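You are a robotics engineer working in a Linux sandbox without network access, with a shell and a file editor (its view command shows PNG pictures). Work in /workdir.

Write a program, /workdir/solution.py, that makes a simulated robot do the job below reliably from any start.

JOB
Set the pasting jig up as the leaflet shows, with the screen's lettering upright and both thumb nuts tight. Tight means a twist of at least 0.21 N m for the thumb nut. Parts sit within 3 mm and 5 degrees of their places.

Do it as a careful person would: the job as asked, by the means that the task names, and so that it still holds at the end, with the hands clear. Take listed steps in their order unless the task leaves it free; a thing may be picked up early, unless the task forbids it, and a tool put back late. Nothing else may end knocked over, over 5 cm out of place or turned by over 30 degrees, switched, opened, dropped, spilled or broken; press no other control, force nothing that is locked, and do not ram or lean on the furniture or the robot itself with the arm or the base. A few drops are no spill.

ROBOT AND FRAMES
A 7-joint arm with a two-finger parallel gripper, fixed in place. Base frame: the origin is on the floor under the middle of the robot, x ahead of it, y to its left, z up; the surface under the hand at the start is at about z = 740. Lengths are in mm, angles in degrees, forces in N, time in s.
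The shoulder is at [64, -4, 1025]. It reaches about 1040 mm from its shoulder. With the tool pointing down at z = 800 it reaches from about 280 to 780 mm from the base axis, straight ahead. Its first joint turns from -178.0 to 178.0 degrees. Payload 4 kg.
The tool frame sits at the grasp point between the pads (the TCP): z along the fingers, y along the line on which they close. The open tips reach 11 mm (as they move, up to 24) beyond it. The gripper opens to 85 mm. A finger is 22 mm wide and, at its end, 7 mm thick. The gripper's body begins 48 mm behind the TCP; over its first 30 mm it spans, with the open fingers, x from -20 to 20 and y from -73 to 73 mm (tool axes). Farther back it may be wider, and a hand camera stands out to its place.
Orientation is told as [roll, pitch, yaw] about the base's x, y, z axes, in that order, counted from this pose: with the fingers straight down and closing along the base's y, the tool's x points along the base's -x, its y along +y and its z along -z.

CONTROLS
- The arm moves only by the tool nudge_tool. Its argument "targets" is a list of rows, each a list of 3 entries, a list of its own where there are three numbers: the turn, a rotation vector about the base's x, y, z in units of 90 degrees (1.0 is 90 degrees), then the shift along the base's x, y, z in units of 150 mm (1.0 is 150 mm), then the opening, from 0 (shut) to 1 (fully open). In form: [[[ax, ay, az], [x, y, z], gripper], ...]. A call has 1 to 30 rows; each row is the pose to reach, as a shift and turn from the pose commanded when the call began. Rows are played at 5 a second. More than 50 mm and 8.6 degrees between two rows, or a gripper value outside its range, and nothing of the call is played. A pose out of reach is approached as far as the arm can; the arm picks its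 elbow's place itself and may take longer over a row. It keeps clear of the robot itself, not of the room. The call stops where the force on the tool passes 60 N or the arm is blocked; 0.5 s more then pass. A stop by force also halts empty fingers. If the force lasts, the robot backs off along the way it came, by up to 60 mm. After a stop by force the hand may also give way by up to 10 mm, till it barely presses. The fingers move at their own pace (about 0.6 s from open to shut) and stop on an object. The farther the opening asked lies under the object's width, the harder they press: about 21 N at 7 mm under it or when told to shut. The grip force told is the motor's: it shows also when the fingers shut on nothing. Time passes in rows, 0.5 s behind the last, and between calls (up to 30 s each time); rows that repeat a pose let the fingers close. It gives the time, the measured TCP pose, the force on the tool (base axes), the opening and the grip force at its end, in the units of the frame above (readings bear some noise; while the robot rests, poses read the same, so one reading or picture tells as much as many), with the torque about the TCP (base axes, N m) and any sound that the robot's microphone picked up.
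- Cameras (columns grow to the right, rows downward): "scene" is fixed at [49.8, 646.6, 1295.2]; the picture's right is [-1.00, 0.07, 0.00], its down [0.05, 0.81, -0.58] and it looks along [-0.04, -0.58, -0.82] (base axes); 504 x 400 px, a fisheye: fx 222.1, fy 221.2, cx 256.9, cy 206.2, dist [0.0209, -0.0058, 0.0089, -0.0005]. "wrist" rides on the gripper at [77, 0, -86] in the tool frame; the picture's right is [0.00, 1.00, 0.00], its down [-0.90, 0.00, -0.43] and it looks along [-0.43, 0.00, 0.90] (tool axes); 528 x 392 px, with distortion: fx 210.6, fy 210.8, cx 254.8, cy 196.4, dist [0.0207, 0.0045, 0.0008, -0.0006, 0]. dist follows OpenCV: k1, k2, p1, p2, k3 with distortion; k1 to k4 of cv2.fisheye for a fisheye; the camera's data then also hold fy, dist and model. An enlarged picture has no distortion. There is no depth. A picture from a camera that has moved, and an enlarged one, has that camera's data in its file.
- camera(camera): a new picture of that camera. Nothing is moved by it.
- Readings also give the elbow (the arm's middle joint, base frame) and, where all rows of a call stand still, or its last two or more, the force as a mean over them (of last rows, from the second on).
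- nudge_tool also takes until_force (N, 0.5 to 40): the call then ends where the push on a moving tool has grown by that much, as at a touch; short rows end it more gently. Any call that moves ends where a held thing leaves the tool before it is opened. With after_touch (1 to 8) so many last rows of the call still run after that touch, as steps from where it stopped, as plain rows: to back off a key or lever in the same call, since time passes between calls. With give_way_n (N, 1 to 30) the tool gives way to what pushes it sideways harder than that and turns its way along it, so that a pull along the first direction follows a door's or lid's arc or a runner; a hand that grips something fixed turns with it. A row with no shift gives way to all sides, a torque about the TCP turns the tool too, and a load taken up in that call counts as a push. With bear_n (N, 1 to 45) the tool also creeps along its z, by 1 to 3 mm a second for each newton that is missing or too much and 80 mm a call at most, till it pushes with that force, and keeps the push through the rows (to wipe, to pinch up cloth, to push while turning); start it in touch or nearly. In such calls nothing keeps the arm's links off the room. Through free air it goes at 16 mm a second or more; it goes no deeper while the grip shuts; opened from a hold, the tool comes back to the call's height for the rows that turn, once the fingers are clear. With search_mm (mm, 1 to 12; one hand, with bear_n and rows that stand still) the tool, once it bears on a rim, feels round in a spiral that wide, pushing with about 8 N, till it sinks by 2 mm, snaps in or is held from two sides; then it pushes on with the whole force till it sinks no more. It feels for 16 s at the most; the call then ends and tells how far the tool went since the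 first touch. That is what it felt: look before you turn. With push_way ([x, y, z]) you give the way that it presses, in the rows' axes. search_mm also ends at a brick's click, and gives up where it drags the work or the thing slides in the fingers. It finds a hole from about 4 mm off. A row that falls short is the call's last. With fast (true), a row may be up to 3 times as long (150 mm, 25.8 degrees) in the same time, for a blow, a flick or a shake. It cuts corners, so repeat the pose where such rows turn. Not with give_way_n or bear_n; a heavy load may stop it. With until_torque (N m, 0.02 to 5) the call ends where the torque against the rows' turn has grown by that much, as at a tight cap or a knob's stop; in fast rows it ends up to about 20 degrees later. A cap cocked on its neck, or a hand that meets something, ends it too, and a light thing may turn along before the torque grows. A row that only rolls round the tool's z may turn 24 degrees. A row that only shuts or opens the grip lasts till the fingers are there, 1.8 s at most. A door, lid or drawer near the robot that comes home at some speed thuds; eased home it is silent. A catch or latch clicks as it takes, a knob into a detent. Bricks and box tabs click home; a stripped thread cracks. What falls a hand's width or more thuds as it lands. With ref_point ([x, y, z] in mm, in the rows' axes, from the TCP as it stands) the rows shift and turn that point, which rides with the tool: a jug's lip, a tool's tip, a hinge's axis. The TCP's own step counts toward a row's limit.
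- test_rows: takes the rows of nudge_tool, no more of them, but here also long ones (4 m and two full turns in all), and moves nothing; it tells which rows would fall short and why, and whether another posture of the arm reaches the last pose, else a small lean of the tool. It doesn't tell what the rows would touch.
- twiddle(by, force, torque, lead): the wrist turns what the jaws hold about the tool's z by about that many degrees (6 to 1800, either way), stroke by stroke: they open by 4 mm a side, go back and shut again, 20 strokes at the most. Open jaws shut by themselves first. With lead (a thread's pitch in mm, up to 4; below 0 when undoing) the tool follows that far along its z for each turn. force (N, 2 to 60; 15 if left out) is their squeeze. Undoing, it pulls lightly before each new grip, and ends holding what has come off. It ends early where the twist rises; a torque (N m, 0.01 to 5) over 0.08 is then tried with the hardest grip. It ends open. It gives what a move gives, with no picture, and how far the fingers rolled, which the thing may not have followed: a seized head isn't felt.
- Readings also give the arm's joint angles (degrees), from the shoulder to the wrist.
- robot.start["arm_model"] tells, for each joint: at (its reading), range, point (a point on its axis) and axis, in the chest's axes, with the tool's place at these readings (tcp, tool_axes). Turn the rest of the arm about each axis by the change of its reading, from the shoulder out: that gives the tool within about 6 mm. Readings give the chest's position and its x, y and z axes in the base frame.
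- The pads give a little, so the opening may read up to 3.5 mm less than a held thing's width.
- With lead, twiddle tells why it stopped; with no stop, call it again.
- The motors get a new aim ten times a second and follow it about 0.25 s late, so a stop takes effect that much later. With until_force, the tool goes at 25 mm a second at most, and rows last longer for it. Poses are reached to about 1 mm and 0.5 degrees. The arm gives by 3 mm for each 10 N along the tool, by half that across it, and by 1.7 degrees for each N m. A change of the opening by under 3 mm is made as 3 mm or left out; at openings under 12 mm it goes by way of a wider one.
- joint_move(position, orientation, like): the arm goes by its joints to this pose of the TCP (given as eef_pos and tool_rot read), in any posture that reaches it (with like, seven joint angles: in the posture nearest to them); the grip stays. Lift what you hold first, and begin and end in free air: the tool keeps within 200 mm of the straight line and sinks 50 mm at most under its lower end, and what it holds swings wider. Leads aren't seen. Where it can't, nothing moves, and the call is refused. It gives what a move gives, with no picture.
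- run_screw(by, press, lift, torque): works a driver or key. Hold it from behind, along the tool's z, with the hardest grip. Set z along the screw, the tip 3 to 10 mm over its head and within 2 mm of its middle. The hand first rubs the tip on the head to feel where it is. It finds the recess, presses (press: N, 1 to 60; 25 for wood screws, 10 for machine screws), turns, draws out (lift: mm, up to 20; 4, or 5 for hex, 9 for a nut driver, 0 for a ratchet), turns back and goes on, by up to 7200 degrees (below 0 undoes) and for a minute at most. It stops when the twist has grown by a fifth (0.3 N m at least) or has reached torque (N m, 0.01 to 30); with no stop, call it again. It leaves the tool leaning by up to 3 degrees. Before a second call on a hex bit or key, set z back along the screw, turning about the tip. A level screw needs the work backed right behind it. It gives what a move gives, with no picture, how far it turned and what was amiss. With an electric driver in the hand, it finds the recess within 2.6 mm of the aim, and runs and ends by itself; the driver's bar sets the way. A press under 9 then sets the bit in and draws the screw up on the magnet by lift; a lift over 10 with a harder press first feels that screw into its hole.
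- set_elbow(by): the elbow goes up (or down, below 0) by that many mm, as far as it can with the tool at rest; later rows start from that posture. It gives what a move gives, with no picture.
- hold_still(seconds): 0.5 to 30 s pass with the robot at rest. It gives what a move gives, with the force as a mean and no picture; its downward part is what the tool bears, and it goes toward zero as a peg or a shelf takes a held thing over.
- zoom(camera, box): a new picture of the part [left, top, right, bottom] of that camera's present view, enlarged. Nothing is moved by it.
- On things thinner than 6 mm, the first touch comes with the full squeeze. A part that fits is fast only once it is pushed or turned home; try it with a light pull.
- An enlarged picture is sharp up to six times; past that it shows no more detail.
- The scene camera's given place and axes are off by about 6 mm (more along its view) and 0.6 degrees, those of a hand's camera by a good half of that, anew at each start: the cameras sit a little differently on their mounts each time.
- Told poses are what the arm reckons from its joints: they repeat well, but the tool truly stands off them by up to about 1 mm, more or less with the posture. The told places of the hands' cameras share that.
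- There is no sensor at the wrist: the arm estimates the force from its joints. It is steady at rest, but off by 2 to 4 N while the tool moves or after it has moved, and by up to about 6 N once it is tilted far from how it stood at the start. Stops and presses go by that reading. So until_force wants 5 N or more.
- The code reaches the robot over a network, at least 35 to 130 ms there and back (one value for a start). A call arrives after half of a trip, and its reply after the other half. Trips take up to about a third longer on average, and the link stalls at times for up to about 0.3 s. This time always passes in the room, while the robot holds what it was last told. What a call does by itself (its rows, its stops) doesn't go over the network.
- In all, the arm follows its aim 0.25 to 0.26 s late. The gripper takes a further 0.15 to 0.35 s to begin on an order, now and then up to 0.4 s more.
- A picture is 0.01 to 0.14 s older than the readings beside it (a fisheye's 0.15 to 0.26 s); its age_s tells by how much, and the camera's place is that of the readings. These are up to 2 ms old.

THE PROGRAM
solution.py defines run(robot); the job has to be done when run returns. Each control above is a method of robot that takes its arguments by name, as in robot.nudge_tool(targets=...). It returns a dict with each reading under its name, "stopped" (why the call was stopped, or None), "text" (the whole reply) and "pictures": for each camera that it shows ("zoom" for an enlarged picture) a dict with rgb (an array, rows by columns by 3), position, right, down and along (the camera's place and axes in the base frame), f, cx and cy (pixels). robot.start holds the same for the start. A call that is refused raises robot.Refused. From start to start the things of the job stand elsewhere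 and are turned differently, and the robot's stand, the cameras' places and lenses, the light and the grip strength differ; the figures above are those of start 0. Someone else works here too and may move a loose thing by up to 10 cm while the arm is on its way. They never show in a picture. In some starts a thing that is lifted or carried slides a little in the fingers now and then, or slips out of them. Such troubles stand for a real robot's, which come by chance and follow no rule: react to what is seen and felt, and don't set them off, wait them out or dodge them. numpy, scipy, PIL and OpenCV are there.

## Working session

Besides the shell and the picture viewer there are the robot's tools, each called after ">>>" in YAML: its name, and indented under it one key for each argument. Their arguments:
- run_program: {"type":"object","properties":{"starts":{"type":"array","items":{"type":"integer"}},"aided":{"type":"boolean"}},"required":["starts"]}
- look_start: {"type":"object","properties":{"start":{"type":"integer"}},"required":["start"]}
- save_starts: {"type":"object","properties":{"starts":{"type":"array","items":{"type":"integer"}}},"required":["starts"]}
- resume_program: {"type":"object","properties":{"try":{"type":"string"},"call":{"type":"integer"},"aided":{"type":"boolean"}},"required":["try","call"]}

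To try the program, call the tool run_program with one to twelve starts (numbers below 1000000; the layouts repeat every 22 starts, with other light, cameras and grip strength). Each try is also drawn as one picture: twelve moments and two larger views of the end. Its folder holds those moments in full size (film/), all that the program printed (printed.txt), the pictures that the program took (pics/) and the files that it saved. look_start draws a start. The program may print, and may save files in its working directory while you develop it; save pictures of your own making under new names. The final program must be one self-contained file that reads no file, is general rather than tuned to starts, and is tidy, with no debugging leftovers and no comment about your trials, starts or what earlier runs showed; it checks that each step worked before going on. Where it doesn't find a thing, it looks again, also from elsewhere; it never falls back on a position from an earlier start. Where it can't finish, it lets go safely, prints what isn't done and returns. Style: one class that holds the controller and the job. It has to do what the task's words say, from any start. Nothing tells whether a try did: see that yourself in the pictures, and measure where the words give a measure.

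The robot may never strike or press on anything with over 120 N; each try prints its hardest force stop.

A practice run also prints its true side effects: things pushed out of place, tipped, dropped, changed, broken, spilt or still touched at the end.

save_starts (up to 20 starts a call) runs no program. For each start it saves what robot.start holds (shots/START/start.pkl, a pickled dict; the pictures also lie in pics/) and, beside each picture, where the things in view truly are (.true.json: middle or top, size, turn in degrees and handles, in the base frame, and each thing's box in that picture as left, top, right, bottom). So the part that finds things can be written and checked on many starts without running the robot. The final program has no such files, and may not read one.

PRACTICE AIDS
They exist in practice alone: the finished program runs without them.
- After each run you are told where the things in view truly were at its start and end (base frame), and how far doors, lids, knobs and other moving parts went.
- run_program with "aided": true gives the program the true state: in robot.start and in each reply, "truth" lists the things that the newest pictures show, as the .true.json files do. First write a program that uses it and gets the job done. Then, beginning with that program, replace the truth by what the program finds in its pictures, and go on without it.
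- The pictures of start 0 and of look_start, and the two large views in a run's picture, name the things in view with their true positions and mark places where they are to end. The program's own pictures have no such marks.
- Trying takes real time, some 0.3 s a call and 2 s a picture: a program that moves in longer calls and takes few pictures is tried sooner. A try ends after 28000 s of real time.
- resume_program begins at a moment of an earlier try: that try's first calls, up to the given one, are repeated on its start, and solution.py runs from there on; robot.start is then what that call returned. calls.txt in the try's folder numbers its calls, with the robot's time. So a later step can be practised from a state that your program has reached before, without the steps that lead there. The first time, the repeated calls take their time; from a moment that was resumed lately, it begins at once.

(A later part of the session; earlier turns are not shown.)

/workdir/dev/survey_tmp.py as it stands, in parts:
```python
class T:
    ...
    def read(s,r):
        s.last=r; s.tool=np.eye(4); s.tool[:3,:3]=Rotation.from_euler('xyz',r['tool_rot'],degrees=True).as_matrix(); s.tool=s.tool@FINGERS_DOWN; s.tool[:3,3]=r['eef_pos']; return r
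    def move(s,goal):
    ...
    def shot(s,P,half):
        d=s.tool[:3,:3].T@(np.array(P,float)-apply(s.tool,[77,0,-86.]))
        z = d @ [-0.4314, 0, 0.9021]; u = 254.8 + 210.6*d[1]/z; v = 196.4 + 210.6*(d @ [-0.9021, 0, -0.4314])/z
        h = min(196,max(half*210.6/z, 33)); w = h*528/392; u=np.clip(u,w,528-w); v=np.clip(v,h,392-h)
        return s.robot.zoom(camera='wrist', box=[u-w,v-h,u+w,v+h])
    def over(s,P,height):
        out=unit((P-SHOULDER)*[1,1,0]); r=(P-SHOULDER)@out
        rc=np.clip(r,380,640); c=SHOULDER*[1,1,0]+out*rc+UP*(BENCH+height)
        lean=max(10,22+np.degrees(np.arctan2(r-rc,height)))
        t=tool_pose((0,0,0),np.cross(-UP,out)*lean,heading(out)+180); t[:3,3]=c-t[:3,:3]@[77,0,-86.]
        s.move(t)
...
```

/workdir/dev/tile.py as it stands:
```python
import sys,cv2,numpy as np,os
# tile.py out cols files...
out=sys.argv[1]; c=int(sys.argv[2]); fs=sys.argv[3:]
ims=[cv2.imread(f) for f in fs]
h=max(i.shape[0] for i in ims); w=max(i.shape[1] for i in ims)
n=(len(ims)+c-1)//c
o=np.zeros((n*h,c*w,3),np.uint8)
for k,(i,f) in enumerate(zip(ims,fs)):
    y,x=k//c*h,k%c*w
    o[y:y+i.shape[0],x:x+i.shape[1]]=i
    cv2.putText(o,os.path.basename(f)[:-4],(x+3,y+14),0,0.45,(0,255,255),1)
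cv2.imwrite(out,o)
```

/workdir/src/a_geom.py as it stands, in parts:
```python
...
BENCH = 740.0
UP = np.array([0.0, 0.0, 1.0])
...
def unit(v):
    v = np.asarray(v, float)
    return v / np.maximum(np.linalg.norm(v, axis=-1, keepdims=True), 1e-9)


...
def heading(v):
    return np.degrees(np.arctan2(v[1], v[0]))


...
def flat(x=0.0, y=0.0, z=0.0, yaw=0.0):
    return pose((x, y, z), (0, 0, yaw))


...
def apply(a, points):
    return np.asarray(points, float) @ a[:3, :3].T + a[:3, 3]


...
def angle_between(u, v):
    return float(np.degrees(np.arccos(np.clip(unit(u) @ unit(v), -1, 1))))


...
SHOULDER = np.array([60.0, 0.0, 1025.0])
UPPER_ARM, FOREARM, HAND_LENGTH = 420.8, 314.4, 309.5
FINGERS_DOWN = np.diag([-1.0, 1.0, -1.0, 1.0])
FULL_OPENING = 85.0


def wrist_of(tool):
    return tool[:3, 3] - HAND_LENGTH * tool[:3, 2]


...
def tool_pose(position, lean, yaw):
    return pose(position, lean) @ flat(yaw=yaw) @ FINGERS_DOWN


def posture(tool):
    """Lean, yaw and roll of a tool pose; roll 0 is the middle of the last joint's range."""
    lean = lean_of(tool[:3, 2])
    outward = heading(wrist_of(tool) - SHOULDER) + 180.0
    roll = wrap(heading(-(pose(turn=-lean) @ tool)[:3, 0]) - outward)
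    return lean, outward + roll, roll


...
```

View /workdir/view/t.png

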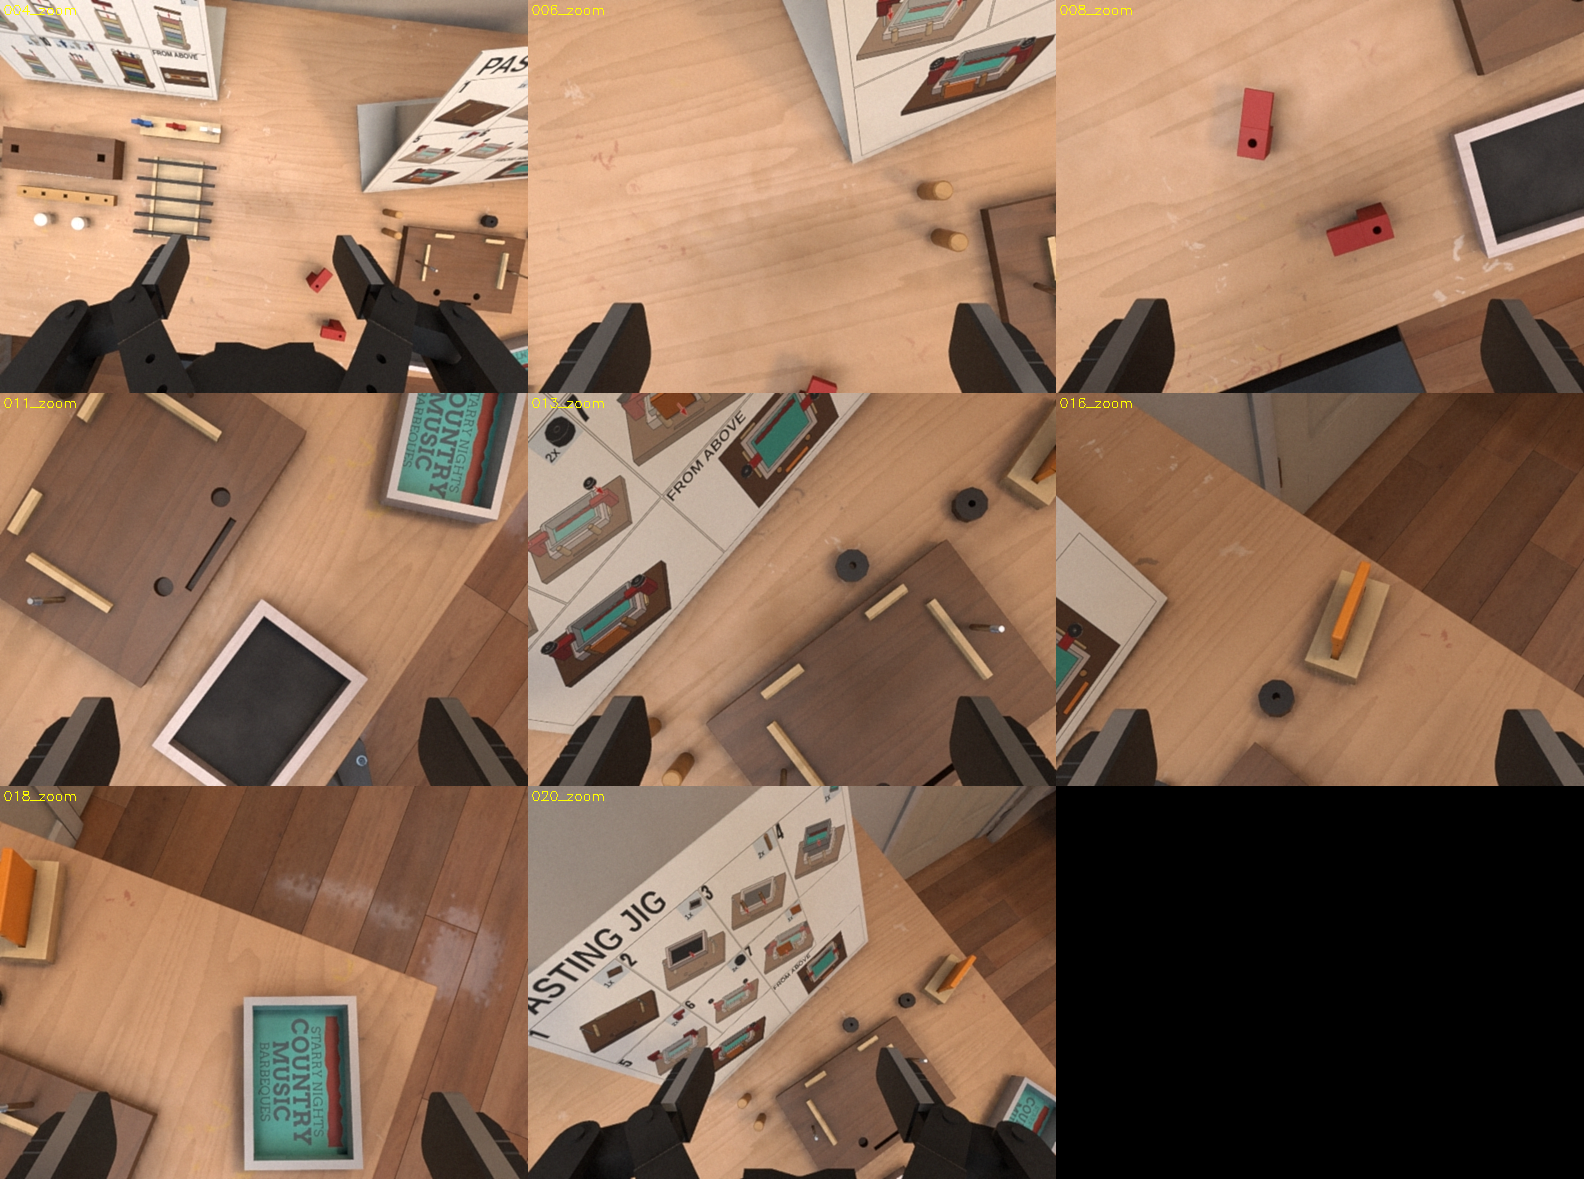

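```bash
cd /workdir && cat runs/015_start100/pics/004_zoom.json; cat runs/015_start100/pics/000_scene.json; cat runs/015_start100/calls.txt | head -30; python -c "
import pickle
d=pickle.load(open('shots/0/start.pkl','rb'))
print(d.keys()); print(d['arm_model']); print(d['text']); print({k:v for k,v in d['pictures']['scene'].items() if k!='rgb'})"
```

```text
{"position": [598.2, 61.9, 1220.6], "right": [0.1095, -0.994, -0.0003], "down": [-0.992, -0.1093, 0.0634], "along": [-0.063, -0.0066, -0.998], "f": 215.5, "cx": 257.4, "cy": 197.1, "age_s": 0.128}{"position": [222.4, -649.4, 1294.7], "right": [0.2279, -0.9737, 0.0], "down": [-0.882, -0.2065, -0.4235], "along": [0.4124, 0.0965, -0.9059], "f": 222.1, "cx": 256.9, "cy": 206.2, "fy": 221.2, "dist": [0.0209, -0.0058, 0.0089, -0.0005], "model": "fisheye", "age_s": 0.241}1 4.6 s nudge_tool
2 6.0 s nudge_tool
3 6.0 s zoom
4 7.7 s nudge_tool
5 7.8 s zoom
6 9.5 s nudge_tool
7 9.7 s zoom
8 12.3 s nudge_tool
9 12.4 s zoom
10 15.0 s nudge_tool
11 15.1 s zoom
12 17.6 s nudge_tool
13 17.8 s zoom
14 19.4 s nudge_tool
15 19.5 s zoom
16 22.3 s nudge_tool
17 22.4 s zoom
18 25.4 s nudge_tool
dict_keys(['stopped', 'text', 't', 'eef_pos', 'tool_rot', 'ft_force', 'wrist_torque', 'gripper_width', 'finger_force', 'joint angles', 'elbow', 'chest position', 'chest axes', 'pictures', 'arm_model'])
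{'at': [44.64, 22.7, -7.13, 82.94, 2.85, 74.46, 128.02], 'range': [[-175.0, 175.0], [-126.0, 126.0], [-175.0, 175.0], [2.0, 145.0], [-175.0, 175.0], [-117.0, 117.0], [-175.0, 175.0]], 'point': [[60.0, 0.0, -128.4], [63.8, -3.8, 0.0], [126.0, 48.7, 194.1], [178.8, 109.7, 388.5], [297.6, 271.9, 333.2], [360.3, 352.5, 305.0], [360.3, 352.8, 137.5]], 'axis': [[0.0, 0.0, 1.0], [-0.7026, 0.7116, 0.0], [-0.2746, -0.2711, -0.9226], [-0.7787, 0.6256, 0.0479], [-0.5936, -0.7593, 0.2666], [-0.7878, 0.6159, 0.0], [-0.0008, -0.001, 1.0]], 'slides': [False, False, False, False, False, False, False], 'tcp': [360.4, 352.9, -4.5], 'tool_axes': [[-1.0, 0.0001, -0.0008], [0.0, 1.0, 0.001], [0.0008, 0.001, -1.0]]}
t: 0.0
eef_pos: [360.6, 352.8, 1020.4]
tool_rot: [0.1, 0.0, 0.0]
ft_force: [0.0, 0.0, 0.0]
wrist_torque: [0.0, 0.0, 0.0]
gripper_width: 85.2
finger_force: 0.0
joint angles: [44.6, 22.7, -7.1, 82.9, 2.8, 74.5, 128.0]
elbow: [179.1, 110.0, 1413.1]
chest position: [-0.0, -0.1, 1025.0]
chest axes: [[1.0, -0.0004, 0.0], [0.0004, 1.0, 0.0], [0.0, 0.0, 1.0]]
{'position': array([  49.8,  646.6, 1295.2]), 'right': array([-0.9979,  0.065 ,  0.    ]), 'down': array([ 0.0531,  0.8149, -0.5771]), 'along': array([-0.0375, -0.5759, -0.8167]), 'f': 222.1, 'cx': 256.9, 'cy': 206.2, 'fy': 221.2, 'dist': array([ 0.0209, -0.0058,  0.0089, -0.0005]), 'model': 'fisheye', 'age_s': 0.18}
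```

```bash
cd /workdir && cat >> src/a_geom.py <<'EOF'


def elbow_of(wrist):
    """Where the raised elbow stands for this place of the wrist."""
    span = np.linalg.norm(wrist - SHOULDER)
    way = unit(wrist - SHOULDER)
    along = (span ** 2 + UPPER_ARM ** 2 - FOREARM ** 2) / (2 * span)
    rise = np.sqrt(max(UPPER_ARM ** 2 - along ** 2, 0.0))
    return SHOULDER + along * way + rise * unit(UP - way[2] * way)


def reachable(tool, reach=REACH, roll=150.0):
    wrist = wrist_of(tool)
    return (300.0 < np.linalg.norm(wrist - SHOULDER) < reach
            and np.linalg.norm((wrist - SHOULDER)[:2]) > 170.0
            and angle_between(wrist - elbow_of(wrist), tool[:3, 2]) < 108.0
            and abs(posture(tool)[2]) < roll)


def viewpoints(point, distance, roll=0.0):
    """Tool poses from which the wrist camera sees the point above the fingers, steepest first."""
    outward = unit((point - SHOULDER) * [1, 1, 0])
    for lean in (0, 8, -8, 16, -16, 24, 32, 40, 48, 56, 64):
        tool = tool_pose((0, 0, 0), np.cross(-UP, outward) * lean, heading(outward) + 180 + roll)
        tool[:3, 3] = point - tool[:3, :3] @ (CAMERA + SIGHT * distance)
        if reachable(tool, REACH - 20.0):
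            yield tool
EOF
python - <<'EOF'
s=open('/workdir/src/a_geom.py').read()
s=s.replace("FULL_OPENING = 85.0\n","FULL_OPENING = 85.0\nREACH = 720.0\nCAMERA = np.array([77.0, 0.0, -86.0])\nSIGHT = unit([-0.09, 0.0, 1.0])\n")
open('/workdir/src/a_geom.py','w').write(s)
t=open('/workdir/dev/survey_tmp.py').read()
t=t[:t.index('    def over(')]+'''    def look(s,P,dist,half,roll=0):
        s.move(next(viewpoints(P,dist,roll))); return s.shot(P,half)
import json,time
def run(robot):
    t0=time.time()
    a=T(robot); truth={}; log=[]
    def note(r,tag):
        log.append(tag)
        for t in r['truth']: truth[(t['name'],tuple(t['centre']))]=t
    note(robot.start,'start')
    az=heading(a.tool[:3,3]-SHOULDER)
    for d in (0,-35):
        P=apply(flat(*SHOULDER[:2],BENCH,az+d),[600,0,0]); note(a.look(P,500,390),'search')
    jig=[t for t in truth.values() if t['name']=='pasting jig'][0]
    J=np.array(jig['centre'])*[1,1,0]+[0,0,BENCH]
    for dist,roll in ((330,0),(300,90),(300,-90)):
        note(a.look(J+[0,0,20],dist,200,roll),'cal')
    F=flat(*J,heading(J-SHOULDER))
    for x,y in ((-170,-270),(-170,0),(-170,270),(150,270),(150,0),(150,-270)):
        note(a.look(apply(F,[x,y,0]),430,280),'tile')
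    F=flat(*J,jig['yaw'])
    if F[:3,1]@(J-SHOULDER)<0: F=F@flat(yaw=180)
    note(a.look(apply(F,[0,230,60]),520,400),'leaflet')
    json.dump(dict(truth=list(truth.values()),log=log),open('truth.json','w'))
    a.opening=0; a.move(a.aim); print(a.last['finger_force'], time.time()-t0)
'''
open('/workdir/dev/survey_tmp.py','w').write(t)
EOF
cat src/a_geom.py dev/survey_tmp.py > solution.py
```

```text
(no output)
```

>>> run_program:
  starts: [100,101]
  aided: true

```text
start 100: the program ran to its end; ended at 41 s after 27 calls; force stops 0; side effects: none; picture: runs/016_start100/film.png
truly, at the start (base frame, mm): pasting jig middle [455.0, -405.0, 777.0], turned -90.0 degrees; small chalkboard middle [273.0, -314.0, 750.0], turned -94.0 degrees; framed screen middle [267.0, -606.0, 754.0], turned 112.0 degrees; toe clamp middle [408.0, -93.0, 761.0], turned -33.0 degrees; stop peg middle [523.0, -235.0, 765.0], turned 40.0 degrees; toe clamp middle [292.0, -135.0, 761.0], turned 85.0 degrees; stop peg middle [566.0, -231.0, 765.0], turned 56.0 degrees; orange squeegee middle [544.0, -658.0, 773.0], turned -72.0 degrees; thumb nut middle [571.0, -458.0, 748.0], turned 70.0 degrees; thumb nut middle [551.0, -572.0, 748.0], turned 124.0 degrees; spacer strip middle [465.0, 240.0, 756.0], turned -90.0 degrees; spacer strip middle [504.0, 240.0, 756.0], turned -90.0 degrees; spacer strip middle [543.0, 240.0, 756.0], turned -90.0 degrees; spacer strip middle [582.0, 240.0, 756.0], turned -90.0 degrees; strip rest middle [543.0, 240.0, 746.0], turned -90.0 degrees; white star middle [695.0, 171.0, 773.0], turned -90.0 degrees
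truly, at the end (base frame, mm): pasting jig middle [455.0, -405.0, 777.0], turned -90.0 degrees; small chalkboard middle [273.0, -314.0, 750.0], turned -94.0 degrees; framed screen middle [267.0, -606.0, 754.0], turned 112.0 degrees; toe clamp middle [408.0, -93.0, 761.0], turned -33.0 degrees; stop peg middle [523.0, -235.0, 765.0], turned 40.0 degrees; toe clamp middle [292.0, -135.0, 761.0], turned 85.0 degrees; stop peg middle [566.0, -231.0, 765.0], turned 56.0 degrees; orange squeegee middle [544.0, -658.0, 773.0], turned -72.0 degrees; thumb nut middle [571.0, -458.0, 748.0], turned 70.0 degrees; thumb nut middle [551.0, -572.0, 748.0], turned 124.0 degrees; leaflet middle [739.0, -358.0, 873.0], turned -79.0 degrees
32.2 22.153048753738403

start 101: the program ran to its end; ended at 41 s after 26 calls; force stops 0; side effects: none; picture: runs/016_start101/film.png
truly, at the start (base frame, mm): pasting jig middle [322.0, 555.0, 777.0], turned -179.0 degrees; small chalkboard middle [220.0, 355.0, 750.0], turned 176.0 degrees; framed screen middle [477.0, 375.0, 754.0], turned 22.0 degrees; toe clamp middle [111.0, 501.0, 761.0], turned -122.0 degrees; stop peg middle [18.0, 654.0, 765.0], turned 119.0 degrees; toe clamp middle [92.0, 751.0, 761.0], turned 47.0 degrees; stop peg middle [31.0, 470.0, 765.0], turned 30.0 degrees; orange squeegee middle [523.0, 622.0, 773.0], turned 1.0 degrees; thumb nut middle [613.0, 479.0, 748.0], turned 93.0 degrees; thumb nut middle [506.0, 557.0, 748.0], turned 170.0 degrees; squeegee holder middle [523.0, 622.0, 749.0], turned 1.0 degrees
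truly, at the end (base frame, mm): pasting jig middle [322.0, 555.0, 777.0], turned -179.0 degrees; small chalkboard middle [220.0, 355.0, 750.0], turned 176.0 degrees; framed screen middle [477.0, 375.0, 754.0], turned 22.0 degrees; toe clamp middle [111.0, 501.0, 761.0], turned -122.0 degrees; stop peg middle [18.0, 654.0, 765.0], turned 119.0 degrees; toe clamp middle [92.0, 751.0, 761.0], turned 47.0 degrees; stop peg middle [31.0, 470.0, 765.0], turned 30.0 degrees; orange squeegee middle [523.0, 622.0, 773.0], turned 1.0 degrees; thumb nut middle [613.0, 479.0, 748.0], turned 93.0 degrees; thumb nut middle [506.0, 557.0, 748.0], turned 170.0 degrees; leaflet middle [439.0, 780.0, 873.0], turned 2.0 degrees
30.8 22.60689401626587
```

```bash
cd /workdir && python dev/tile.py view/t.png 4 runs/016_start101/pics/*zoom*.png
```

```text
(no output)
```

View /workdir/view/t.png

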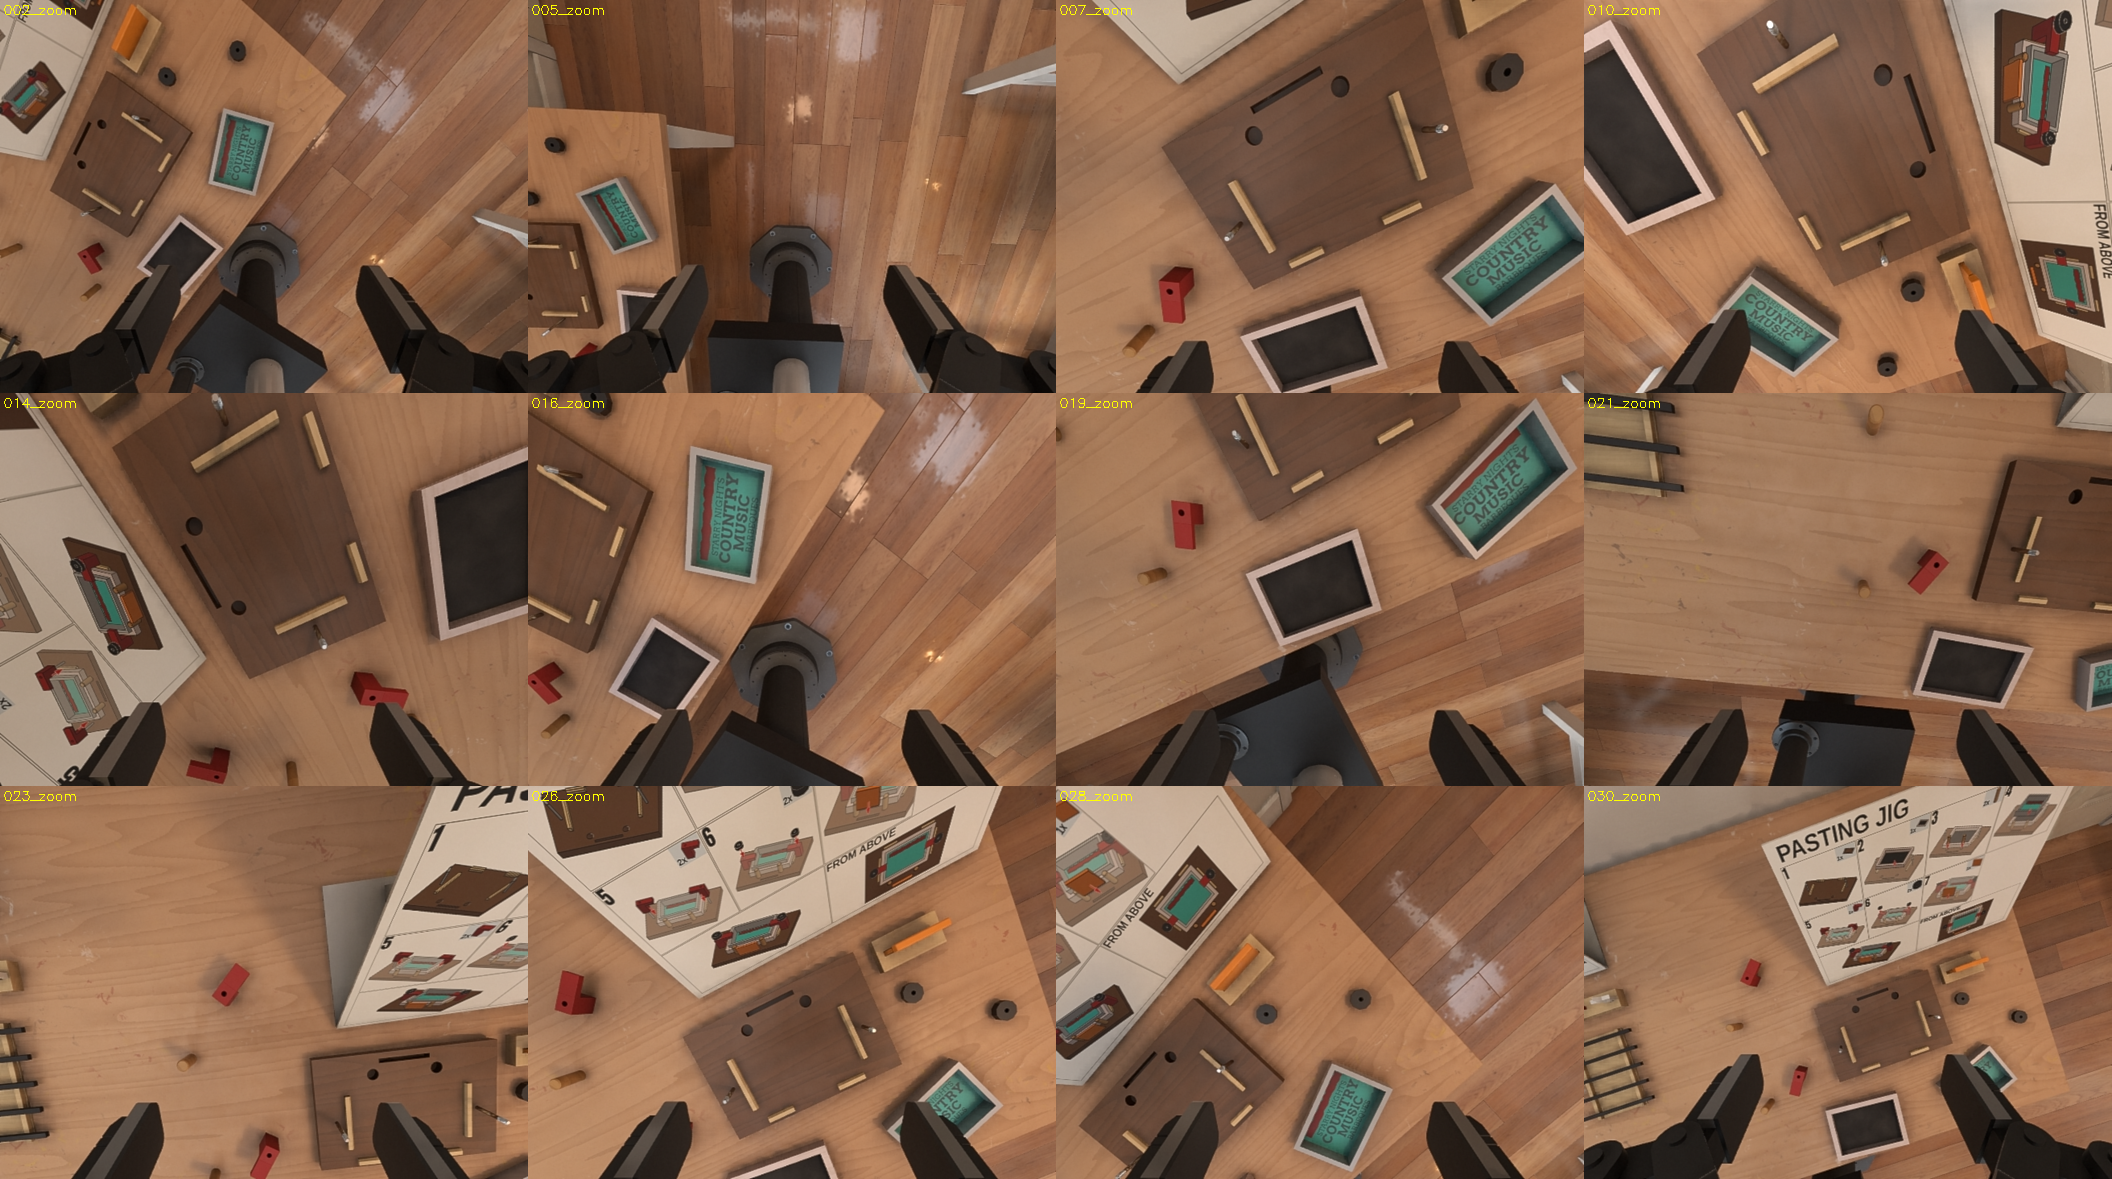

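>>> run_program:
  starts: [102,103,104,105,106,107,108,109,110,111]
  aided: true

```text
start 102: the program ran to its end; ended at 40 s after 26 calls; force stops 0; side effects: none; picture: runs/017_start102/film.png
truly, at the start (base frame, mm): pasting jig middle [405.0, 505.0, 777.0], turned 0.0 degrees; small chalkboard middle [234.0, 324.0, 750.0], turned 8.0 degrees; framed screen middle [544.0, 344.0, 754.0], turned 7.0 degrees; toe clamp middle [167.0, 556.0, 761.0], turned -87.0 degrees; stop peg middle [233.0, 502.0, 765.0], turned -51.0 degrees; toe clamp middle [212.0, 456.0, 761.0], turned -166.0 degrees; stop peg middle [60.0, 570.0, 765.0], turned 167.0 degrees; orange squeegee middle [618.0, 578.0, 773.0], turned -2.0 degrees; thumb nut middle [625.0, 445.0, 748.0], turned -129.0 degrees; thumb nut middle [363.0, 373.0, 748.0], turned -174.0 degrees
truly, at the end (base frame, mm): pasting jig middle [405.0, 505.0, 777.0], turned 0.0 degrees; small chalkboard middle [234.0, 324.0, 750.0], turned 8.0 degrees; framed screen middle [544.0, 344.0, 754.0], turned 7.0 degrees; toe clamp middle [167.0, 556.0, 761.0], turned -87.0 degrees; stop peg middle [233.0, 502.0, 765.0], turned -51.0 degrees; toe clamp middle [212.0, 456.0, 761.0], turned -166.0 degrees; stop peg middle [60.0, 570.0, 765.0], turned 167.0 degrees; orange squeegee middle [618.0, 578.0, 773.0], turned -2.0 degrees; thumb nut middle [625.0, 445.0, 748.0], turned -129.0 degrees; thumb nut middle [363.0, 373.0, 748.0], turned -174.0 degrees
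17.4 22.926604747772217

start 103: the program ran to its end; ended at 35 s after 26 calls; force stops 0; side effects: none; picture: runs/017_start103/film.png
truly, at the start (base frame, mm): pasting jig middle [355.0, 555.0, 777.0], turned 0.0 degrees; small chalkboard middle [229.0, 370.0, 750.0], turned -2.0 degrees; framed screen middle [454.0, 371.0, 754.0], turned 5.0 degrees; toe clamp middle [1.0, 608.0, 761.0], turned 58.0 degrees; stop peg middle [120.0, 458.0, 765.0], turned -91.0 degrees; toe clamp middle [68.0, 509.0, 761.0], turned 76.0 degrees; stop peg middle [173.0, 640.0, 765.0], turned -164.0 degrees; thumb nut middle [575.0, 360.0, 748.0], turned -134.0 degrees; thumb nut middle [572.0, 432.0, 748.0], turned 8.0 degrees
truly, at the end (base frame, mm): pasting jig middle [355.0, 555.0, 777.0], turned 0.0 degrees; small chalkboard middle [229.0, 370.0, 750.0], turned -2.0 degrees; framed screen middle [454.0, 371.0, 754.0], turned 5.0 degrees; toe clamp middle [1.0, 608.0, 761.0], turned 58.0 degrees; stop peg middle [120.0, 458.0, 765.0], turned -91.0 degrees; toe clamp middle [68.0, 509.0, 761.0], turned 76.0 degrees; stop peg middle [173.0, 640.0, 765.0], turned -164.0 degrees; orange squeegee middle [583.0, 695.0, 773.0], turned 38.0 degrees; thumb nut middle [575.0, 360.0, 748.0], turned -134.0 degrees; thumb nut middle [572.0, 432.0, 748.0], turned 8.0 degrees; leaflet middle [300.0, 836.0, 873.0], turned -3.0 degrees
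24.1 21.642498016357422

start 104: the program ran to its end; ended at 41 s after 26 calls; force stops 0; side effects: none; picture: runs/017_start104/film.png
truly, at the start (base frame, mm): pasting jig middle [455.0, 505.0, 777.0], turned 0.0 degrees; small chalkboard middle [314.0, 335.0, 750.0], turned -3.0 degrees; framed screen middle [587.0, 319.0, 754.0], turned -12.0 degrees; toe clamp middle [235.0, 741.0, 761.0], turned 66.0 degrees; stop peg middle [117.0, 397.0, 765.0], turned 70.0 degrees; toe clamp middle [174.0, 410.0, 761.0], turned -15.0 degrees; stop peg middle [219.0, 541.0, 765.0], turned 21.0 degrees; orange squeegee middle [672.0, 482.0, 773.0], turned -1.0 degrees; thumb nut middle [440.0, 298.0, 748.0], turned -59.0 degrees; thumb nut middle [656.0, 555.0, 748.0], turned 153.0 degrees
truly, at the end (base frame, mm): pasting jig middle [455.0, 505.0, 777.0], turned 0.0 degrees; small chalkboard middle [314.0, 335.0, 750.0], turned -3.0 degrees; framed screen middle [587.0, 319.0, 754.0], turned -12.0 degrees; toe clamp middle [235.0, 741.0, 761.0], turned 66.0 degrees; stop peg middle [117.0, 397.0, 765.0], turned 70.0 degrees; toe clamp middle [174.0, 410.0, 761.0], turned -15.0 degrees; stop peg middle [219.0, 541.0, 765.0], turned 21.0 degrees; orange squeegee middle [672.0, 482.0, 773.0], turned -1.0 degrees; thumb nut middle [440.0, 298.0, 748.0], turned -59.0 degrees; thumb nut middle [656.0, 555.0, 748.0], turned 153.0 degrees
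24.3 24.032398462295532

start 105: the program ran to its end; ended at 35 s after 26 calls; force stops 0; side effects: none; picture: runs/017_start105/film.png
truly, at the start (base frame, mm): pasting jig middle [405.0, 555.0, 777.0], turned 0.0 degrees; small chalkboard middle [270.0, 368.0, 750.0], turned 0.0 degrees; framed screen middle [488.0, 374.0, 754.0], turned 29.0 degrees; toe clamp middle [57.0, 423.0, 761.0], turned -129.0 degrees; stop peg middle [322.0, 667.0, 765.0], turned -102.0 degrees; toe clamp middle [99.0, 567.0, 761.0], turned -56.0 degrees; stop peg middle [204.0, 600.0, 765.0], turned 64.0 degrees; orange squeegee middle [622.0, 554.0, 773.0], turned 8.0 degrees; thumb nut middle [672.0, 360.0, 748.0], turned 160.0 degrees; thumb nut middle [625.0, 768.0, 748.0], turned 164.0 degrees; leaflet middle [309.0, 814.0, 873.0], turned -5.0 degrees
truly, at the end (base frame, mm): pasting jig middle [405.0, 555.0, 777.0], turned 0.0 degrees; small chalkboard middle [270.0, 368.0, 750.0], turned 0.0 degrees; framed screen middle [488.0, 374.0, 754.0], turned 29.0 degrees; toe clamp middle [57.0, 423.0, 761.0], turned -129.0 degrees; stop peg middle [322.0, 667.0, 765.0], turned -102.0 degrees; toe clamp middle [99.0, 567.0, 761.0], turned -56.0 degrees; stop peg middle [204.0, 600.0, 765.0], turned 64.0 degrees; orange squeegee middle [622.0, 554.0, 773.0], turned 8.0 degrees; thumb nut middle [672.0, 360.0, 748.0], turned 160.0 degrees; thumb nut middle [625.0, 768.0, 748.0], turned 164.0 degrees; leaflet middle [309.0, 814.0, 873.0], turned -5.0 degrees
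31.0 20.823804140090942

start 106: the program ran to its end; ended at 39 s after 27 calls; force stops 0; side effects: none; picture: runs/017_start106/film.png
truly, at the start (base frame, mm): pasting jig middle [455.0, -405.0, 777.0], turned -90.0 degrees; small chalkboard middle [279.0, -282.0, 750.0], turned -83.0 degrees; framed screen middle [282.0, -636.0, 754.0], turned -132.0 degrees; toe clamp middle [427.0, -171.0, 761.0], turned -119.0 degrees; stop peg middle [579.0, -156.0, 765.0], turned -96.0 degrees; toe clamp middle [524.0, -204.0, 761.0], turned 81.0 degrees; stop peg middle [270.0, -399.0, 765.0], turned -160.0 degrees; orange squeegee middle [554.0, -641.0, 773.0], turned -70.0 degrees; thumb nut middle [445.0, -616.0, 748.0], turned -47.0 degrees; thumb nut middle [302.0, -476.0, 748.0], turned 61.0 degrees; leaflet middle [728.0, -313.0, 873.0], turned -86.0 degrees
truly, at the end (base frame, mm): pasting jig middle [455.0, -405.0, 777.0], turned -90.0 degrees; small chalkboard middle [279.0, -282.0, 750.0], turned -83.0 degrees; framed screen middle [282.0, -636.0, 754.0], turned -132.0 degrees; toe clamp middle [427.0, -171.0, 761.0], turned -119.0 degrees; stop peg middle [579.0, -156.0, 765.0], turned -96.0 degrees; toe clamp middle [524.0, -204.0, 761.0], turned 81.0 degrees; stop peg middle [270.0, -399.0, 765.0], turned -160.0 degrees; orange squeegee middle [554.0, -641.0, 773.0], turned -70.0 degrees; thumb nut middle [445.0, -616.0, 748.0], turned -47.0 degrees; thumb nut middle [302.0, -476.0, 748.0], turned 61.0 degrees; leaflet middle [728.0, -313.0, 873.0], turned -86.0 degrees
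16.9 22.919845581054688

start 107: the program ran to its end; ended at 38 s after 26 calls; force stops 0; side effects: none; picture: runs/017_start107/film.png
truly, at the start (base frame, mm): pasting jig middle [605.0, 145.0, 777.0], turned -90.0 degrees; small chalkboard middle [414.0, 320.0, 750.0], turned -86.0 degrees; framed screen middle [444.0, -47.0, 754.0], turned 88.0 degrees; toe clamp middle [530.0, 413.0, 761.0], turned 26.0 degrees; stop peg middle [683.0, 363.0, 765.0], turned 140.0 degrees; toe clamp middle [602.0, 439.0, 761.0], turned 126.0 degrees; stop peg middle [719.0, 427.0, 765.0], turned -120.0 degrees; orange squeegee middle [651.0, -62.0, 773.0], turned -73.0 degrees; thumb nut middle [719.0, -130.0, 748.0], turned -103.0 degrees; thumb nut middle [544.0, -108.0, 748.0], turned 24.0 degrees; squeegee holder middle [651.0, -62.0, 749.0], turned -73.0 degrees
truly, at the end (base frame, mm): pasting jig middle [605.0, 145.0, 777.0], turned -90.0 degrees; small chalkboard middle [414.0, 320.0, 750.0], turned -86.0 degrees; framed screen middle [444.0, -47.0, 754.0], turned 88.0 degrees; toe clamp middle [530.0, 413.0, 761.0], turned 26.0 degrees; stop peg middle [683.0, 363.0, 765.0], turned 140.0 degrees; toe clamp middle [602.0, 439.0, 761.0], turned 126.0 degrees; stop peg middle [719.0, 427.0, 765.0], turned -120.0 degrees; orange squeegee middle [651.0, -62.0, 773.0], turned -73.0 degrees; thumb nut middle [719.0, -130.0, 748.0], turned -103.0 degrees; thumb nut middle [544.0, -108.0, 748.0], turned 24.0 degrees; leaflet middle [864.0, 121.0, 873.0], turned -86.0 degrees
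28.4 23.51367688179016

start 108: the program ran to its end; ended at 35 s after 26 calls; force stops 0; side effects: none; picture: runs/017_start108/film.png
truly, at the start (base frame, mm): pasting jig middle [355.0, 505.0, 777.0], turned 0.0 degrees; small chalkboard middle [288.0, 325.0, 750.0], turned 14.0 degrees; framed screen middle [542.0, 329.0, 754.0], turned -96.0 degrees; toe clamp middle [101.0, 435.0, 761.0], turned 97.0 degrees; stop peg middle [155.0, 671.0, 765.0], turned -80.0 degrees; toe clamp middle [151.0, 610.0, 761.0], turned 161.0 degrees; stop peg middle [156.0, 434.0, 765.0], turned -38.0 degrees; orange squeegee middle [568.0, 536.0, 773.0], turned -6.0 degrees; thumb nut middle [543.0, 458.0, 748.0], turned 46.0 degrees; thumb nut middle [338.0, 629.0, 748.0], turned -79.0 degrees; spacer strip middle [-290.0, 515.0, 756.0], turned 0.0 degrees; spacer strip middle [-290.0, 554.0, 756.0], turned 0.0 degrees; spacer strip middle [-290.0, 593.0, 756.0], turned 0.0 degrees; strip rest middle [-290.0, 593.0, 746.0], turned 0.0 degrees
truly, at the end (base frame, mm): pasting jig middle [355.0, 505.0, 777.0], turned 0.0 degrees; small chalkboard middle [288.0, 325.0, 750.0], turned 14.0 degrees; framed screen middle [542.0, 329.0, 754.0], turned -96.0 degrees; toe clamp middle [101.0, 435.0, 761.0], turned 97.0 degrees; stop peg middle [155.0, 671.0, 765.0], turned -80.0 degrees; toe clamp middle [151.0, 610.0, 761.0], turned 161.0 degrees; stop peg middle [156.0, 434.0, 765.0], turned -38.0 degrees; orange squeegee middle [568.0, 536.0, 773.0], turned -6.0 degrees; thumb nut middle [543.0, 458.0, 748.0], turned 46.0 degrees; thumb nut middle [338.0, 629.0, 748.0], turned -79.0 degrees; leaflet middle [413.0, 786.0, 873.0], turned 8.0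 degrees
30.3 21.38332438468933

start 109: the program ran to its end; ended at 43 s after 27 calls; force stops 0; side effects: none; picture: runs/017_start109/film.png
truly, at the start (base frame, mm): pasting jig middle [467.0, 389.0, 777.0], turned -45.0 degrees; small chalkboard middle [239.0, 366.0, 750.0], turned -48.0 degrees; framed screen middle [483.0, 109.0, 754.0], turned -39.0 degrees; toe clamp middle [220.0, 626.0, 761.0], turned -108.0 degrees; stop peg middle [339.0, 632.0, 765.0], turned -1.0 degrees; toe clamp middle [338.0, 553.0, 761.0], turned 158.0 degrees; stop peg middle [560.0, 506.0, 765.0], turned 159.0 degrees; orange squeegee middle [568.0, 200.0, 773.0], turned -15.0 degrees; thumb nut middle [697.0, 236.0, 748.0], turned 89.0 degrees; thumb nut middle [287.0, 234.0, 748.0], turned -98.0 degrees; squeegee holder middle [568.0, 200.0, 749.0], turned -15.0 degrees
truly, at the end (base frame, mm): pasting jig middle [467.0, 389.0, 777.0], turned -45.0 degrees; small chalkboard middle [239.0, 366.0, 750.0], turned -48.0 degrees; framed screen middle [483.0, 109.0, 754.0], turned -39.0 degrees; toe clamp middle [220.0, 626.0, 761.0], turned -108.0 degrees; stop peg middle [339.0, 632.0, 765.0], turned -1.0 degrees; toe clamp middle [338.0, 553.0, 761.0], turned 158.0 degrees; stop peg middle [560.0, 506.0, 765.0], turned 159.0 degrees; orange squeegee middle [568.0, 200.0, 773.0], turned -15.0 degrees; thumb nut middle [697.0, 236.0, 748.0], turned 89.0 degrees; thumb nut middle [287.0, 234.0, 748.0], turned -98.0 degrees; leaflet middle [678.0, 580.0, 873.0], turned -41.0 degrees
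28.9 25.268474102020264

start 110: the program ran to its end; ended at 39 s after 26 calls; force stops 0; side effects: none; picture: runs/017_start110/film.png
truly, at the start (base frame, mm): pasting jig middle [355.0, 505.0, 777.0], turned 0.0 degrees; small chalkboard middle [208.0, 318.0, 750.0], turned 154.0 degrees; framed screen middle [470.0, 304.0, 754.0], turned -91.0 degrees; toe clamp middle [65.0, 451.0, 761.0], turned -173.0 degrees; stop peg middle [92.0, 523.0, 765.0], turned -34.0 degrees; toe clamp middle [19.0, 393.0, 761.0], turned 102.0 degrees; stop peg middle [193.0, 450.0, 765.0], turned 38.0 degrees; orange squeegee middle [608.0, 533.0, 773.0], turned 7.0 degrees; thumb nut middle [364.0, 290.0, 748.0], turned -20.0 degrees; thumb nut middle [601.0, 329.0, 748.0], turned 107.0 degrees
truly, at the end (base frame, mm): pasting jig middle [355.0, 505.0, 777.0], turned 0.0 degrees; small chalkboard middle [208.0, 318.0, 750.0], turned 154.0 degrees; framed screen middle [470.0, 304.0, 754.0], turned -91.0 degrees; toe clamp middle [65.0, 451.0, 761.0], turned -173.0 degrees; stop peg middle [92.0, 523.0, 765.0], turned -34.0 degrees; toe clamp middle [19.0, 393.0, 761.0], turned 102.0 degrees; stop peg middle [193.0, 450.0, 765.0], turned 38.0 degrees; orange squeegee middle [608.0, 533.0, 773.0], turned 7.0 degrees; thumb nut middle [364.0, 290.0, 748.0], turned -20.0 degrees; thumb nut middle [601.0, 329.0, 748.0], turned 107.0 degrees; leaflet middle [270.0, 781.0, 873.0], turned -10.0 degrees
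27.8 22.474305152893066

start 111: the program ran to its end; ended at 37 s after 27 calls; force stops 0; side effects: none; picture: runs/017_start111/film.png
truly, at the start (base frame, mm): pasting jig middle [643.0, 141.0, 777.0], turned -45.0 degrees; small chalkboard middle [418.0, 128.0, 750.0], turned -43.0 degrees; framed screen middle [601.0, -75.0, 754.0], turned -3.0 degrees; toe clamp middle [588.0, 373.0, 761.0], turned -108.0 degrees; stop peg middle [307.0, 262.0, 765.0], turned -78.0 degrees; toe clamp middle [518.0, 302.0, 761.0], turned -107.0 degrees; stop peg middle [476.0, 256.0, 765.0], turned -140.0 degrees; orange squeegee middle [826.0, -31.0, 773.0], turned -36.0 degrees; thumb nut middle [752.0, -120.0, 748.0], turned 33.0 degrees; thumb nut middle [822.0, 73.0, 748.0], turned -105.0 degrees
truly, at the end (base frame, mm): pasting jig middle [643.0, 141.0, 777.0], turned -45.0 degrees; small chalkboard middle [418.0, 128.0, 750.0], turned -43.0 degrees; framed screen middle [601.0, -75.0, 754.0], turned -3.0 degrees; toe clamp middle [588.0, 373.0, 761.0], turned -108.0 degrees; stop peg middle [307.0, 262.0, 765.0], turned -78.0 degrees; toe clamp middle [518.0, 302.0, 761.0], turned -107.0 degrees; stop peg middle [476.0, 256.0, 765.0], turned -140.0 degrees; orange squeegee middle [826.0, -31.0, 773.0], turned -36.0 degrees; thumb nut middle [752.0, -120.0, 748.0], turned 33.0 degrees; thumb nut middle [822.0, 73.0, 748.0], turned -105.0 degrees; leaflet middle [867.0, 331.0, 873.0], turned -50.0 degrees
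21.9 21.405996084213257
```

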